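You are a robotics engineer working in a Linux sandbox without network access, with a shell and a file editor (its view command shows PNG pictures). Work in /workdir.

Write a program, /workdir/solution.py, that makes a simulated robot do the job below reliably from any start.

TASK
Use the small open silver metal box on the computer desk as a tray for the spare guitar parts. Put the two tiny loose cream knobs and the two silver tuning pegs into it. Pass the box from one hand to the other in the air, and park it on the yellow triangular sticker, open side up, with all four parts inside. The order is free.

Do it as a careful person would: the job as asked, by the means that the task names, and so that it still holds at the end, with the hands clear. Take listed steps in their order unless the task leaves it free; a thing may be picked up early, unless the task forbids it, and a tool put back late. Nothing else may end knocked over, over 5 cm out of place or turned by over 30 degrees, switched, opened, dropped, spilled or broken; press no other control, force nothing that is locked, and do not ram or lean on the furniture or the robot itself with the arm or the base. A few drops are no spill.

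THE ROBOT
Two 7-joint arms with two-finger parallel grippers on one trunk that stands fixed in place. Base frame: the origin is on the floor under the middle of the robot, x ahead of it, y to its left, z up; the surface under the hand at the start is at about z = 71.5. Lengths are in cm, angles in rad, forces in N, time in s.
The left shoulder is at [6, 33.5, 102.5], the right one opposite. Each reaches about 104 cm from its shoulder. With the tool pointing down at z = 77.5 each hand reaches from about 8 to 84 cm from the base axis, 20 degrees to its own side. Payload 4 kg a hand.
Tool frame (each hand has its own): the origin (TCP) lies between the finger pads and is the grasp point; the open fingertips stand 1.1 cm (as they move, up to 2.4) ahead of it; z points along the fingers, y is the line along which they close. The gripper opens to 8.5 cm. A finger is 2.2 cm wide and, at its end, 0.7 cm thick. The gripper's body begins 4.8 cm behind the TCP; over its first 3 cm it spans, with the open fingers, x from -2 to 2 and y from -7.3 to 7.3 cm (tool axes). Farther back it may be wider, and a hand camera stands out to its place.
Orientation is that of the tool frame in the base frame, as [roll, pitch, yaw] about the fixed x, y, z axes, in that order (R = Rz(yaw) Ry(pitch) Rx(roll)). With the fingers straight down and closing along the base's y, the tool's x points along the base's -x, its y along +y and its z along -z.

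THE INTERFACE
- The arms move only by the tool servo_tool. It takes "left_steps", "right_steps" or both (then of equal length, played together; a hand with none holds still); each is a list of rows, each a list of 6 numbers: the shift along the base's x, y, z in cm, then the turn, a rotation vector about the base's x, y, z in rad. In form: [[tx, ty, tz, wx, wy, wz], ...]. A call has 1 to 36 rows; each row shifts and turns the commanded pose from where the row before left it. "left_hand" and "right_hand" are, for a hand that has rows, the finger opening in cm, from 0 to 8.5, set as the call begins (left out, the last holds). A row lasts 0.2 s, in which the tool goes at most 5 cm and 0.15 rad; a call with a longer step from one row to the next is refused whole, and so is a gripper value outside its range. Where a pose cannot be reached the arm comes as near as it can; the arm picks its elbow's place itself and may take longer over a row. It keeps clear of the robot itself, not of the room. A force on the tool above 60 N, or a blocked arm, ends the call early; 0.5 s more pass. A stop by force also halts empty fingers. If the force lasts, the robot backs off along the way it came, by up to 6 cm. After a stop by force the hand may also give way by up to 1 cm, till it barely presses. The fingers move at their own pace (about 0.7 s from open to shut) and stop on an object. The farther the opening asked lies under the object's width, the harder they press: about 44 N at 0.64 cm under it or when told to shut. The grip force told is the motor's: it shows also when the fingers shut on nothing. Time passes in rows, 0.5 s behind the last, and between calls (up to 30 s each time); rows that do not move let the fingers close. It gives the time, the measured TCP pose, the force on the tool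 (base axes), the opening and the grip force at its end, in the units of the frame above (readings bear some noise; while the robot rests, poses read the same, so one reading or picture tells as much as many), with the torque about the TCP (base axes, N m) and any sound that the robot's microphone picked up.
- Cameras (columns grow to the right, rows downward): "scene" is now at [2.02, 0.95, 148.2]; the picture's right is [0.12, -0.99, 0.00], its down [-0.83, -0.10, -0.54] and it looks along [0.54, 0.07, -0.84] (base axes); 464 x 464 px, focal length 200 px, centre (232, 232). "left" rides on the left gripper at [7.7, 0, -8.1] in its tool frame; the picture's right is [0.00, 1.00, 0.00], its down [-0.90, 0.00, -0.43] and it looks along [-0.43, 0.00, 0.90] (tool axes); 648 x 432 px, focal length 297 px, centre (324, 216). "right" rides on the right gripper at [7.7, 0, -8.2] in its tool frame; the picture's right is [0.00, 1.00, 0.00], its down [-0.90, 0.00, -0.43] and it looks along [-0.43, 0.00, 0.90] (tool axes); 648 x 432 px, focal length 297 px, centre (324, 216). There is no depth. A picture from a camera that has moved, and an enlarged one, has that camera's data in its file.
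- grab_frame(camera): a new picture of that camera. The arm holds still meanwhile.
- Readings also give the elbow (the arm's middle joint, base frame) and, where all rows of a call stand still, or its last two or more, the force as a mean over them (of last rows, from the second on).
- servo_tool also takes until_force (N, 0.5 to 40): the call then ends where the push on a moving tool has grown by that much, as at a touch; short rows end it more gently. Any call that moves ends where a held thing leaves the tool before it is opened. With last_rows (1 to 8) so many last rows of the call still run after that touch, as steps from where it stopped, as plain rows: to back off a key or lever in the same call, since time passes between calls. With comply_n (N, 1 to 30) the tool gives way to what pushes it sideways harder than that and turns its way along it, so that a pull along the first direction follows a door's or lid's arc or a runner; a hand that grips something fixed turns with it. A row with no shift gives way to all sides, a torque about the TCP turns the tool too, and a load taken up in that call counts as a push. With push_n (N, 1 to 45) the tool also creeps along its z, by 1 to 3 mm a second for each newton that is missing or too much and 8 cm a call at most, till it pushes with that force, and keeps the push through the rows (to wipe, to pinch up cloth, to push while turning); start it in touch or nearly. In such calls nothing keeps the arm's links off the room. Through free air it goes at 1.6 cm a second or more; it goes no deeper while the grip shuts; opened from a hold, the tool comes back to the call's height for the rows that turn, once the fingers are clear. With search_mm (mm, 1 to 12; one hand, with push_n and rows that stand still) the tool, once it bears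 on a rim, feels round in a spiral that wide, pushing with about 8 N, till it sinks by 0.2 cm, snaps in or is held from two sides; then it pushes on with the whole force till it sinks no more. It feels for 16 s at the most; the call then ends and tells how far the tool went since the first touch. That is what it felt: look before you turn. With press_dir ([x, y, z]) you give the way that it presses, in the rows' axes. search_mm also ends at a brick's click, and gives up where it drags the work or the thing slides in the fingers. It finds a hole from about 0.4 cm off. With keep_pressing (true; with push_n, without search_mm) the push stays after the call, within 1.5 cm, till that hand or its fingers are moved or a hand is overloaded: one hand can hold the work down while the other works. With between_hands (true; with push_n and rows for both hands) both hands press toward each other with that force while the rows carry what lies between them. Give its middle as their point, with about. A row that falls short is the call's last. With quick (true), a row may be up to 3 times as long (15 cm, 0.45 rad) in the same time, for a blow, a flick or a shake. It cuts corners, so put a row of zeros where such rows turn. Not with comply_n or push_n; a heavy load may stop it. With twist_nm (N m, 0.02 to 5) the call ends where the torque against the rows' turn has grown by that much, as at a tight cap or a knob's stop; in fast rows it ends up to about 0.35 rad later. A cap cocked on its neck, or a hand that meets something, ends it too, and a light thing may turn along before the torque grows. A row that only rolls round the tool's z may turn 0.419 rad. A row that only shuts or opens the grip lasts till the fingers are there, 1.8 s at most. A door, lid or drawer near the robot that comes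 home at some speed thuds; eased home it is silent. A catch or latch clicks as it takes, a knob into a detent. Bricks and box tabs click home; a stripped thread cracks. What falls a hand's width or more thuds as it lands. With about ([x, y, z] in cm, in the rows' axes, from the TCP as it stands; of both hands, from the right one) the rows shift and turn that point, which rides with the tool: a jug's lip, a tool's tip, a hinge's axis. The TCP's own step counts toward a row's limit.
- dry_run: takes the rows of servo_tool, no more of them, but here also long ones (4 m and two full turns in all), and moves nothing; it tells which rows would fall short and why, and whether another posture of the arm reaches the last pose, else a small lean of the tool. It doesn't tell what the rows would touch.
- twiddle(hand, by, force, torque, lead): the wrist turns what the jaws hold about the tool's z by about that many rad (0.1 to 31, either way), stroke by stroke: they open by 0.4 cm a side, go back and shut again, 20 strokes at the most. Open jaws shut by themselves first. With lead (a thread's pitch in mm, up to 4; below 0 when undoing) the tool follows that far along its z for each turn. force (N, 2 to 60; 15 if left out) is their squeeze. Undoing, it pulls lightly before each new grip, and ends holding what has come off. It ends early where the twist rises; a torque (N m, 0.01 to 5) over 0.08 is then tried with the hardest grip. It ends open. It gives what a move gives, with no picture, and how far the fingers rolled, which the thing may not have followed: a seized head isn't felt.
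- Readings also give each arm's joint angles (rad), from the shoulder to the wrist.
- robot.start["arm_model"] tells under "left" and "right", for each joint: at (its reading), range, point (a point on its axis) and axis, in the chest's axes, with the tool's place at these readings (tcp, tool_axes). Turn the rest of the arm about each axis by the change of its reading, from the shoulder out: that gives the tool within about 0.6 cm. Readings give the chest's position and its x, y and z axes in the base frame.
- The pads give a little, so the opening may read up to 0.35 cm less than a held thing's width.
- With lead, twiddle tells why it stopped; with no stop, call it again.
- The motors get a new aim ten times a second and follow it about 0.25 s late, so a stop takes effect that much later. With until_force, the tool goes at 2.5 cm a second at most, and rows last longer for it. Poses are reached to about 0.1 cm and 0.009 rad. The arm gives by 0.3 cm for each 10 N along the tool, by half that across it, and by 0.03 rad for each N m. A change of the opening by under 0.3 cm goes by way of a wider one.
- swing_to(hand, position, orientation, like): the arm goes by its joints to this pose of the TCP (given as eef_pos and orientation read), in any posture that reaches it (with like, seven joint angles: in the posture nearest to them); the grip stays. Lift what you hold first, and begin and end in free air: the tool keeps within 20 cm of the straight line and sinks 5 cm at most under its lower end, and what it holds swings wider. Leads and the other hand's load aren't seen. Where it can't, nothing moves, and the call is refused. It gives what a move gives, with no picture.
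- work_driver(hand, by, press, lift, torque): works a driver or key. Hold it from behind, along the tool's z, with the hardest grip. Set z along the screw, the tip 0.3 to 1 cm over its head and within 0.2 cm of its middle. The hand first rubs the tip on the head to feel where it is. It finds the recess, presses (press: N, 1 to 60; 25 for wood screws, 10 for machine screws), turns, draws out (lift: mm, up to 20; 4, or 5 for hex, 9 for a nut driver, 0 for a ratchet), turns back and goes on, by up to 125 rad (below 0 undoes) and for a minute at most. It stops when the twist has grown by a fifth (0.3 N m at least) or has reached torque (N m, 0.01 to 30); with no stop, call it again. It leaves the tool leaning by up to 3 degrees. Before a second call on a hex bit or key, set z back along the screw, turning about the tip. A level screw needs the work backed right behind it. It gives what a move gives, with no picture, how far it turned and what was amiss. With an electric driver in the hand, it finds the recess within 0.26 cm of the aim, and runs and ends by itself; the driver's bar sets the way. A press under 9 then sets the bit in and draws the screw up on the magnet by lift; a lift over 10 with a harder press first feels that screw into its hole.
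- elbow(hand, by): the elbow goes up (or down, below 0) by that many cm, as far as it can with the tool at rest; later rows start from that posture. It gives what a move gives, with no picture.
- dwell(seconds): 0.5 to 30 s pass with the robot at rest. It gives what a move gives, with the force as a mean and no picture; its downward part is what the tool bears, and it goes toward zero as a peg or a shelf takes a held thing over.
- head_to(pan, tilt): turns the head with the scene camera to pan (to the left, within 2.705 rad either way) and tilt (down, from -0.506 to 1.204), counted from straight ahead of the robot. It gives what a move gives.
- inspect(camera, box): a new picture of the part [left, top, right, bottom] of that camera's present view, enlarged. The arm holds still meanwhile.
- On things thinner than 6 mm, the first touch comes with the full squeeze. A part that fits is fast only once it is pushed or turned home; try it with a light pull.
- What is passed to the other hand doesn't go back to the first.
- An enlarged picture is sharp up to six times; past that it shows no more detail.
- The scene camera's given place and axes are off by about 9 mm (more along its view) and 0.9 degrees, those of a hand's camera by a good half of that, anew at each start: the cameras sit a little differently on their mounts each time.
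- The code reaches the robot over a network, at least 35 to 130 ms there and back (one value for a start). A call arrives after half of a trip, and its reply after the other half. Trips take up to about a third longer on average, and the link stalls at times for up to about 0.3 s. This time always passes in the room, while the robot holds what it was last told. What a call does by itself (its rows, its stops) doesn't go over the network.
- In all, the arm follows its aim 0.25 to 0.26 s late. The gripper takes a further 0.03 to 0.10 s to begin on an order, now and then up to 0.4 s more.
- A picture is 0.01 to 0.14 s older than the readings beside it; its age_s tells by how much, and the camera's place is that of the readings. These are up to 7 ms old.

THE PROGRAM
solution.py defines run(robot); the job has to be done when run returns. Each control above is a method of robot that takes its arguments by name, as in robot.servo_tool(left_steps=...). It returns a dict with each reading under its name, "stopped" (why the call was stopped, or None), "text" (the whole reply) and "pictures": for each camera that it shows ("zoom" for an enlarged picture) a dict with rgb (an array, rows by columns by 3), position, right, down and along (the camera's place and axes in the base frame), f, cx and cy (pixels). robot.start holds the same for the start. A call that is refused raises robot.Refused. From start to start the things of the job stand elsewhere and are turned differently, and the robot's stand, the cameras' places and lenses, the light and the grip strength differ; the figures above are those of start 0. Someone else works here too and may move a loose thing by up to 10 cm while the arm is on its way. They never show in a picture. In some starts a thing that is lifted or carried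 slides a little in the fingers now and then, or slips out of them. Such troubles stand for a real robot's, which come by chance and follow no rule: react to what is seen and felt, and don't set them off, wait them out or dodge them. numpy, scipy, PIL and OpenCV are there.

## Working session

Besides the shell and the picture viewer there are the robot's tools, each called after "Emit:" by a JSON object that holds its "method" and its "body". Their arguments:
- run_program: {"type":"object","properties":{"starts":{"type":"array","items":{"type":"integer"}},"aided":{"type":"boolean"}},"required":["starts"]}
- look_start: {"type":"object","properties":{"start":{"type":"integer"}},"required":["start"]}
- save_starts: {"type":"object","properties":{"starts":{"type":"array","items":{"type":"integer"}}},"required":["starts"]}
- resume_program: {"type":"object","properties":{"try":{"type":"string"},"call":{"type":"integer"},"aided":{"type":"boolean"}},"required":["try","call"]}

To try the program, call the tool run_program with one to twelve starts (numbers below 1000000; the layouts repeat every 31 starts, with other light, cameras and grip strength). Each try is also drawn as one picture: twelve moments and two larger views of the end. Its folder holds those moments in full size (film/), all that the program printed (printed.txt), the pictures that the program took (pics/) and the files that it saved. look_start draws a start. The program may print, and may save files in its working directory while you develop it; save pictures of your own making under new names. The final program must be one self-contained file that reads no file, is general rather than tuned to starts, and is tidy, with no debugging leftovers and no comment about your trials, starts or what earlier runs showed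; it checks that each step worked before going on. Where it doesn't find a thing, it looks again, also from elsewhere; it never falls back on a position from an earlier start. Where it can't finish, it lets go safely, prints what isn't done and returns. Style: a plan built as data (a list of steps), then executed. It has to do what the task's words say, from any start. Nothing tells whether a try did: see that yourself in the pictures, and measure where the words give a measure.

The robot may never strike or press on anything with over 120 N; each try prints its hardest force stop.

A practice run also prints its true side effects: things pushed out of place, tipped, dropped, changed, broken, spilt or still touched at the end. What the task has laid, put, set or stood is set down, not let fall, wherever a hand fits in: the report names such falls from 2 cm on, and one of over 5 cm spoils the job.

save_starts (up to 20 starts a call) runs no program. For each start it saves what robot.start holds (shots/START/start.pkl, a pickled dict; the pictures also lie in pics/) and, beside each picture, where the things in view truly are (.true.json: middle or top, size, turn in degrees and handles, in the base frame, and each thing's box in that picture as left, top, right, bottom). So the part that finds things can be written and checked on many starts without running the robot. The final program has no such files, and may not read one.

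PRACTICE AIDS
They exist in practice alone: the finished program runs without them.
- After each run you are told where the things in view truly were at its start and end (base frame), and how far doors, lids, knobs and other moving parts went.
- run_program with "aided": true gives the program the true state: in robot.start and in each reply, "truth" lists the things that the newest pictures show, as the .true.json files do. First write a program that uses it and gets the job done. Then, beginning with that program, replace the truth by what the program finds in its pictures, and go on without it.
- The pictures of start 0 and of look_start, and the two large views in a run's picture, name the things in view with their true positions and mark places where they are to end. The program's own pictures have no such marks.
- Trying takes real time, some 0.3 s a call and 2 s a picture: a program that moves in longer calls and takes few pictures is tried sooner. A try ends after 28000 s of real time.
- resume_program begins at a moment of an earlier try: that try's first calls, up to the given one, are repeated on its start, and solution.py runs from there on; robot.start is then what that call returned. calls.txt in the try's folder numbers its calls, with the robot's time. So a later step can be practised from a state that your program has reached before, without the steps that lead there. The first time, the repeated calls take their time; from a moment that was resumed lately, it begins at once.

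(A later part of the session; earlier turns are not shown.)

```bash
cd /workdir; cat src/60_planner.py src/65_look.py src/80_job.py
```

```text
# ---------------------------------------------------------------- choosing poses

STANDOFF = 8.0      # how far before a thing the hand stops for a last look
HOVER = 5.0         # how high over its place a thing is brought before it is lowered
PASS_HEIGHT = 8.0
RELEASE = 0.7       # how much the fingers open inside the box


@dataclass
class Pick:
    hand: str
    grasp: Grasp
    lift: list          # shifts from the grasp, one after the other
    posture: np.ndarray


@dataclass
class Meeting:
    """A pass of the box: the giver's posture, and the taker's grasp in the box's frame."""
    posture: np.ndarray
    grasp: Grasp


def along(a, b, count):
    return np.array([shifted(a, share * (b[:3, 3] - a[:3, 3])) for share in np.linspace(0, 1, count)])


def inside(box, thing):
    x, y, z = carry(np.linalg.inv(box.frame), carry(thing.frame, (0, 0, 0.6)))
    return abs(x) < BOX_LENGTH / 2 and abs(y) < BOX_WIDTH / 2 and 0 < z < BOX_HEIGHT


class Planner:
    """Picks, from many candidates, the poses that leave the most room and that the arms can reach."""

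    def __init__(self, body):
        self.body = body

    def clear_grasps(self, thing):
        """The grasps that the hand can get to without touching anything, best first."""
        body = self.body
        furniture = Obstacles(body.furniture() + TRUNK)
        neighbours = body.loose(but=[thing])
        graze = 0.25 if thing.kind == "knob" else -0.1
        found = []
        for grip, grasps in grasps_of(thing):
            tools, costs = np.array([g.tool for g in grasps]), np.array([g.cost for g in grasps])
            kept = np.flatnonzero(np.any([arm.reaches(tools) for arm in body.arms.values()], 0))
            wide, shut = finger_balls(grip.opening), finger_balls(grip.width)
            upper = np.vstack([HAND_BODY, wide[wide[:, 3] > 0]])
            checks = [(furniture, upper, (0, 3, 5.5, STANDOFF), 0.5, 2.0, 3), (furniture, wide, (0,), 0.1, 0.2, 1),
                      (furniture, wide, (3, 5.5, STANDOFF), 0.5, 1.5, 1),
                      (Obstacles(thing.solids()), wide, (0, 1.5), 0.2, 0.5, 1)]
            if neighbours:
                checks += [(Obstacles(neighbours), np.vstack([HAND_BODY, wide]), (0, 1, 2.5, 5), -graze, 0.8, 2),
                           (Obstacles(neighbours), shut, (0,), -graze, 0.6, 2)]
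            for obstacles, balls, backs, least, wanted, weight in checks:
                room = np.min([obstacles.clearance(backed(tools[kept], back), balls) for back in backs], 0)
                costs[kept] += weight * shortfall(room, wanted)
                kept = kept[room > least]
            found += [Grasp(tools[i], grip, costs[i]) for i in kept]
        return sorted(found, key=lambda grasp: grasp.cost)

    def lift(self, thing, grasp):
        """Shifts that take the thing off its place: straight up where there is room, else up and back."""
        obstacles = Obstacles(self.body.furniture() + TRUNK + self.body.loose(but=[thing]))
        load = Load.taken(thing, grasp.tool, grasp.grip)
        balls = np.vstack([hand_balls(grasp.grip.width), load.balls()])
        back = -grasp.tool[:3, 2]
        level = unit(back * (1, 1, 0))
        first = 1.0 * UP
        options = [4.5 * UP, 3.5 * UP + 2 * level, 2.5 * UP + 3.5 * level, 6 * back, 1.5 * UP + 6 * level, 9 * back]
        rooms = np.array([obstacles.clearance(along(shifted(grasp.tool, first), shifted(grasp.tool, end), 5), balls)
                          for end in options])
        merit = np.minimum(rooms[:, -1], 2) + np.minimum(rooms.min(1), 0.7) - 0.05 * np.arange(len(options))
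        best = int(np.argmax(merit))
        if rooms[best, -1] < 1.0 or rooms[best].min() < -0.25:
            return None
        return [first, options[best]] if best else [options[best]]

    def pick(self, thing, hands, sequel):
        """The best pick for which `sequel(hand, load)` finds routes that go on from it."""
        body, best, lowest, extras = self.body, None, np.inf, {}
        for grasp in self.clear_grasps(thing):
            if grasp.cost + 1.0 > lowest:
                break
            load = Load.taken(thing, grasp.tool, grasp.grip)
            poses = [backed(grasp.tool, STANDOFF), grasp.tool]
            attitude = grasp.tool[2, :3] if grasp.grip.axis is None else load.frame[:3].ravel()
            for hand in hands:
                alike = (hand, grasp.grip.width, *np.round(attitude, 1))
                if grasp.cost + extras.get(alike, 0) + 0.5 > lowest or extras.get(alike) == np.inf:
                    continue
                lift = body.arms[hand].reaches(np.array(poses)).all() and self.lift(thing, grasp)
                routes = body.routes(hand, poses + [shifted(grasp.tool, lift[-1])]) if lift else ()
                if not len(routes):
                    continue
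                then, cost = sequel(hand, load)[:2]
                extras[alike] = cost + (then.cost.min() if len(then) else 0)
                if len(then):
                    cost += grasp.cost + (routes.cost + 0.4 * then.costs_from(routes.last).min(1)).min()
                    if cost < lowest:
                        best, lowest = Pick(hand, grasp, lift, routes.best(body.joints(hand), then)), cost
        if best is None:
            raise Trouble(f"no way to take the {thing.kind}")
        return best

    def park(self, hand, load, spot):
        """The routes, cost and tool pose for setting the box down on a spot, pointing at the right shoulder."""
        body = self.body
        bearing = heading(spot - body.arms["right"].shoulder)
        turns = np.arange(-90, 270, 10)
        boxes = np.array([pose(spot, about_z(bearing + turn)) for turn in turns])
        tools = boxes @ np.linalg.inv(load.frame)
        around = Obstacles(body.furniture()[1:] + body.loose(but=[load.thing]))
        box_room = around.clearance(boxes, load.thing.balls())
        hand_room = np.min([around.clearance(t, hand_balls(load.grip.opening))
                            for t in (tools, backed(tools, 3), shifted(tools, HOVER * UP))], 0)
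        costs = 6 * np.sin(np.radians(turns)) ** 2 + 8 * shortfall(box_room, 4) + 3 * shortfall(hand_room, 2)
        for i in np.argsort(costs):
            if box_room[i] > 0.5 and hand_room[i] > 0.4:
                routes = body.routes(hand, [shifted(tools[i], HOVER * UP), tools[i], backed(tools[i], 6)])
                if len(routes) and routes.cost.min() < 3:
                    return routes, costs[i], tools[i]
        return (), np.inf, None

    def meeting(self, giver, load, spot):
        """The giver's routes, the cost and the taker's grasp for a pass in the air over the free desk."""
        body, taker = self.body, OTHER[giver]
        box, giving = Thing("box", np.eye(4)), np.linalg.inv(load.frame)
        hand = Obstacles([s for back in (0, 3, 6) for s in hand_solids(backed(giving, back), load.grip.opening)])
        takes = []
        for grip, grasps in grasps_of(box):
            tools = np.array([g.tool for g in grasps])
            room = np.min([hand.clearance(backed(tools, back), hand_balls(grip.opening)) for back in (0, 3)], 0)
            own = Obstacles(box.solids()).clearance(tools, finger_balls(grip.opening))
            takes += [Grasp(g.tool, grip, g.cost + 5 * shortfall(r, 3.5))
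                      for g, r, o in zip(grasps, room, own) if r > 1.2 and o > 0.3]
        sites = [(x, y, turn) for x in (7, 10) for y in (-10, -16, -22) for turn in range(0, 360, 15)]
        boxes = body.desk @ np.array([pose((x, y, PASS_HEIGHT), about_z(turn)) for x, y, turn in sites])
        around = Obstacles(body.furniture() + TRUNK + body.loose(but=[load.thing]))

        def room_for(tools, opening):
            balls = hand_balls(opening, fine=False)
            return np.min([around.clearance(backed(tools, back), balls) for back in (0, STANDOFF)], 0)

        def strain(arm, tools):
            line = tools[:, :3, 3] - arm.wrist * tools[:, :3, 2] - arm.shoulder
            return (np.where(arm.reaches(tools), 0, np.inf) + ((np.linalg.norm(line, axis=1) - 52) / 18) ** 2
                    - 1.5 * (unit(line) * tools[:, :3, 2]).sum(1))

        room = np.minimum(room_for(boxes @ giving, load.grip.opening), around.clearance(boxes, box.balls()))
        site_costs = np.where(room > 2.5, strain(body.arms[giver], boxes @ giving), np.inf)
        for take in sorted(takes, key=lambda grasp: grasp.cost)[:8]:
            taken = Load(load.thing, np.linalg.inv(take.tool), take.tool[2, :3], take.grip, take.grip.width)
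            parking, park_cost, _ = self.park(taker, taken, spot)
            if not len(parking):
                continue
            tools = boxes @ take.tool
            costs = np.where(room_for(tools, take.grip.opening) > 2.5,
                             site_costs + strain(body.arms[taker], tools), np.inf)
            for i in np.argsort(costs)[:min(4, np.isfinite(costs).sum())]:
                gives = body.routes(giver, [boxes[i] @ giving, backed(boxes[i] @ giving, STANDOFF)],
                                    hand_solids(tools[i], take.grip.opening))
                if not len(gives):
                    continue
                arm = body.arms[giver].solids(gives.first[np.argmin(gives.cost)], load.grip.width)
                takings = body.routes(taker, [backed(tools[i], STANDOFF), tools[i]], arm)
                if len(takings):
                    cost = take.cost + park_cost + (takings.cost + 0.4 * parking.costs_from(takings.last).min(1)).min()
                    return gives, cost, take
        return (), np.inf, None

    def drop(self, hand, load, box):
        """The routes, cost and tool pose for setting a part down inside the box, packed towards its ends."""
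        body, arm = self.body, self.body.arms[hand]
        held, fingers = load.balls(), finger_balls(load.width + RELEASE)
        natural = np.degrees(np.arccos(np.clip(-load.up[2], -1, 1)))
        outward = np.sign(box.frame[:3, 0] @ (box.place - body.arms["right"].shoulder))
        end = outward if load.thing.kind == "knob" else -outward
        spots = np.array([(x, y, WALL + 0.1) for x in np.arange(-4.5, 4.6, 0.3) for y in (-1.2, -0.5, 0, 0.5, 1.2)])
        tools, costs = [], []
        for azimuth, tilt, flipped in itertools.product(range(0, 360, 15), {round(natural), 0, 15, 28, 40}, (0, 1)):
            axes = aim(heading(box.frame[:3, 0]) + azimuth, tilt, flipped)
            points = held[:, :3] @ axes.T
            origin = -(points.min(0) + points.max(0)) / 2
            origin[2] = -min(points[:, 2].min(), (fingers[:, :3] @ axes.T)[:, 2].min() - 0.1)
            tipped = np.degrees(np.arccos(np.clip(axes[2] @ load.up, -1, 1)))
            if tipped < 30 and tilt < 60 and arm.reaches(pose(box.place + origin + HOVER * UP, axes)):
                tools.append(shifted(np.tile(pose(origin, axes), (len(spots), 1, 1)), carry(box.frame, spots)))
                costs.append((tipped / 15) ** 2 + 0.5 * (4.5 - end * spots[:, 0]))
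        if not tools:
            return (), np.inf, None
        tools, costs = np.concatenate(tools), np.concatenate(costs)
        near = [s for thing in body.things if thing not in (box, load.thing) and inside(box, thing)
                for s in thing.solids()] + box.solids()[:4]
        shadows = Obstacles([Solid(s.frame, (*s.half[:2], 9), s.pad, s.round) if lean(s.frame) < 10 else s
                             for s in near])
        room = shadows.clearance(tools, held)
        fits = room > 0.15
        falls = np.array([0, 0.6, 1.1])
        tools = np.concatenate([shifted(tools[fits], fall * UP) for fall in falls])
        costs = ((costs + 2 * shortfall(room, 0.5))[fits] + 1.5 * falls[:, None]).ravel()
        balls = np.vstack([HAND_BODY, fingers])
        walls, furniture = Obstacles(near), Obstacles(body.furniture()[1:] + body.loose(but=[load.thing]))
        order, best, failed = np.argsort(costs), ((), np.inf, None), set()
        for chunk in np.array_split(order, len(order) // 400 + 1):
            if not len(chunk) or costs[chunk[0]] > best[1]:
                break
            chunk = chunk[walls.clearance(tools[chunk], fingers[::4]) > 0.2]
            room = walls.clearance(tools[chunk], balls)
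            chunk, room = chunk[room > 0.2], room[room > 0.2]
            for cost, i in sorted(zip(costs[chunk] + 3 * shortfall(room, 0.7), chunk)):
                way, track = tools[i][:3, :3].tobytes(), along(tools[i], shifted(tools[i], HOVER * UP), 6)
                if cost < best[1] and way not in failed and furniture.clearance(track, balls).min() > 0.2:
                    routes = body.routes(hand, [track[-1], tools[i]])
                    if len(routes) and routes.cost.min() < 4:
                        best = routes, cost, tools[i]
                    else:
                        failed.add(way)
        return best


# ---------------------------------------------------------------- where to look from

CAMERA = pose((7.7, 0, -8.1), np.array([(0, 1, 0), (-0.903, 0, -0.43), (-0.43, 0, 0.903)]).T)

# Looks at the front strip of the desk: target (desk frame), azimuth, tilt and distance.
SURVEY = {
    "right": [((8, -62, 0), 0, 0, 34), ((8, -55, 0), 35, 10, 28), ((8, -44, 0), 0, 25, 28), ((8, -50, 0), -30, 5, 26)],
    "left": [((9, -14, 0), 0, -15, 30), ((8, -18, 0), 30, 5, 26), ((8, -32, 0), -10, 25, 28), ((8, -25, 0), -35, 5, 28)],
}


def viewpoint(body, hand, target, azimuth, tilt, distance):
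    """A posture that points the hand's camera at a target with nothing between, about as wished."""
    options = list(itertools.product((0, -15, 15, -30, 30, -50, 50, -75, 75), (0, -12, 12, 25, 40), (0, 4, 9, 16)))
    costs = np.array([abs(a) / 15 + abs(t) / 12 + d / 5 for a, t, d in options])
    tools = []
    for a, t, d in options:
        axes = aim(azimuth + a, tilt + t)
        tools.append(pose(target - axes @ (CAMERA[:3, 3] + (distance + d) * CAMERA[:3, 2]), axes))
    tools, obstacles = np.array(tools), body.obstacles(hand)
    eyes = carry(tools, [CAMERA[:3, 3]])
    sight = Obstacles(body.furniture()[1:]).distance(eyes + np.linspace(0, 0.85, 20)[:, None] * (target - eyes))
    costs += 8 * shortfall(np.maximum(sight.min(1), -0.5), 2.0)
    usable = (obstacles.clearance(tools, body.balls(hand)) > 2) & body.arms[hand].reaches(tools)
    for i in np.argsort(costs):
        routes = body.routes(hand, [tools[i]], body.other_arm(hand)) if usable[i] else ()
        if len(routes) and routes.cost.min() < 3:
            return routes.best(body.joints(hand))
    return None


# ---------------------------------------------------------------- the job

class Job:
    """The steps of the plan. Each one checks its result and can be begun again after trouble."""

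    def __init__(self, robot):
        self.body = Body(robot)
        self.planner = Planner(self.body)
        self.eyes = Eyes(self.body)
        self.passed = False

    @property
    def box(self):
        return next(thing for thing in self.body.things if thing.kind == "box")

    def holder(self, kind):
        return next((hand for hand, load in self.body.loads.items() if load and load.thing.kind == kind), None)

    def stowed(self, kind):
        return [thing for thing in self.body.things if thing.kind == kind and inside(self.box, thing)]

    # Parts of steps.

    def close_on(self, hand, thing, tool, grip):
        """Moves in from the standoff, shuts the fingers and checks that they hold the thing."""
        body = self.body
        body.line(hand, backed(tool, STANDOFF / 2))
        blocked = body.line(hand, tool, step=0.5, touch=6) and np.linalg.norm(gap(body.tool(hand), tool)[0]) > 0.4
        if not blocked:
            body.fingers(hand, 0)
        width = body.opening(hand)
        if blocked or not grip.width - 0.5 < width < grip.width + 0.7:
            body.fingers(hand, grip.opening)
            body.line(hand, backed(body.tool(hand), STANDOFF))
            raise Trouble(f"the {hand} hand " + ("was blocked" if blocked else f"shut to {width:.2f} cm")
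                          + f" at the {thing.kind}")
        body.loads[hand] = Load.taken(thing, tool, grip)
        body.loads[hand].width = width

    def take(self, thing, hands, sequel):
        """Picks a thing up, after a last look at it from close by. Tells which hand holds it."""
        body = self.body
        for _ in range(4):
            pick = self.planner.pick(thing, hands, sequel)
            hand, grip, before = pick.hand, pick.grasp.grip, thing.frame
            body.rest(OTHER[hand])
            body.fingers(hand, grip.opening)
            body.travel(hand, pick.posture)
            if not self.eyes.check(hand, thing):
                raise Trouble(f"the {thing.kind} is no longer where it was seen")
            if grip.axis is None:
                tool = shifted(pick.grasp.tool, carry(thing.frame, grip.point) - carry(before, grip.point))
            else:
                tool = thing.frame @ np.linalg.inv(before) @ pick.grasp.tool
            shift, turn = gap(pick.grasp.tool, tool)
            if np.linalg.norm(shift) < 0.5 and np.linalg.norm(turn) < 0.1:
                self.close_on(hand, thing, tool, grip)
                for shift in pick.lift:
                    body.line(hand, shifted(tool, shift), step=0.8)
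                return hand
        raise Trouble(f"the {thing.kind} does not stay in place")

    def let_go(self, hand, opening):
        body, load = self.body, self.body.loads[hand]
        load.thing.frame = body.tool(hand) @ load.frame
        body.loads[hand] = None
        body.fingers(hand, opening)

    # Steps.

    def look_around(self):
        self.eyes.survey()

    def pass_box(self):
        body, planner, spot = self.body, self.planner, self.eyes.sticker
        giver = self.holder("box") or self.take(
            self.eyes.find("box"), ["right"], lambda hand, load: planner.meeting(hand, load, spot))
        taker, load = OTHER[giver], body.loads[giver]
        self.eyes.check_load(giver, giver)
        routes, _, take = planner.meeting(giver, load, spot)
        if take is None:
            raise Trouble("no place to pass the box")
        body.travel(giver, routes.best(body.joints(giver)))
        tool = body.tool(giver) @ load.frame @ take.tool
        routes = body.routes(taker, [backed(tool, STANDOFF), tool], body.other_arm(taker))
        if not len(routes):
            raise Trouble("the box is out of the other hand's reach")
        body.fingers(taker, take.grip.opening)
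        taken = Load(load.thing, np.linalg.inv(take.tool), UP, take.grip, take.grip.width)
        body.travel(taker, routes.best(body.joints(taker), planner.park(taker, taken, spot)[0] or None))
        self.eyes.check_load(taker, giver)
        load.thing.frame = body.tool(giver) @ load.frame
        self.close_on(taker, load.thing, load.thing.frame @ take.tool, take.grip)
        self.let_go(giver, load.grip.opening)
        self.passed = True
        body.line(giver, backed(body.tool(giver), STANDOFF))

    def park_box(self):
        body, planner, spot = self.body, self.planner, self.eyes.sticker
        hand = self.holder("box") or self.take(
            self.eyes.find("box"), ["left"], lambda hand, load: planner.park(hand, load, spot))
        load = body.loads[hand]
        self.eyes.check_load(hand, hand)
        routes, _, tool = planner.park(hand, load, spot)
        if tool is None:
            raise Trouble("no room for the box on the sticker")
        body.rest(OTHER[hand])
        body.travel(hand, routes.best(body.joints(hand)))
        body.line(hand, shifted(tool, 1.5 * UP))
        body.line(hand, shifted(tool, -0.6 * UP), step=0.2, touch=4)
        self.let_go(hand, load.grip.opening)
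        load.thing.frame = tool @ load.frame
        body.line(hand, backed(body.tool(hand), STANDOFF))
        if not self.eyes.check(hand, load.thing) or np.linalg.norm(load.thing.place - spot) > 1.5:
            raise Trouble("the box does not stand on the sticker")

    def stow(self, kind, count):
        """Puts parts of a kind into the box till it holds `count` of them."""
        body, planner, box = self.body, self.planner, self.box
        while len(self.stowed(kind)) < count or self.holder(kind):
            hand = self.holder(kind) or self.take(
                self.eyes.find(kind), HANDS, lambda hand, load: planner.drop(hand, load, box))
            load = body.loads[hand]
            routes, _, tool = planner.drop(hand, load, box)
            if tool is None:
                raise Trouble(f"no room for the {kind} in the box")
            body.travel(hand, routes.best(body.joints(hand)))
            self.eyes.check(hand, box)
            body.line(hand, tool, step=0.5, touch=4)
            self.let_go(hand, load.width + RELEASE)
            body.line(hand, shifted(tool, HOVER * UP), step=0.8)
            self.eyes.check(hand, load.thing)

    def clear_hands(self):
        for hand in HANDS:
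            self.body.rest(hand)


PLAN = [
    ("find the desk and the things on it", Job.look_around, ()),
    ("pass the box from the right hand to the left", Job.pass_box, ()),
    ("park the box on the sticker", Job.park_box, ()),
    ("put the first knob into the box", Job.stow, ("knob", 1)),
    ("put the second knob into the box", Job.stow, ("knob", 2)),
    ("put the first peg into the box", Job.stow, ("peg", 1)),
    ("put the second peg into the box", Job.stow, ("peg", 2)),
    ("take the hands away", Job.clear_hands, ()),
]
ATTEMPTS = 4


def run(robot):
    job = Job(robot)
    for name, step, arguments in PLAN:
        for _ in range(ATTEMPTS):
            try:
                step(job, *arguments)
                print("done:", name)
                break
            except Trouble as trouble:
                print(f"trouble ({name}): {trouble}")
        else:
            print("not done:", name)
            return
```

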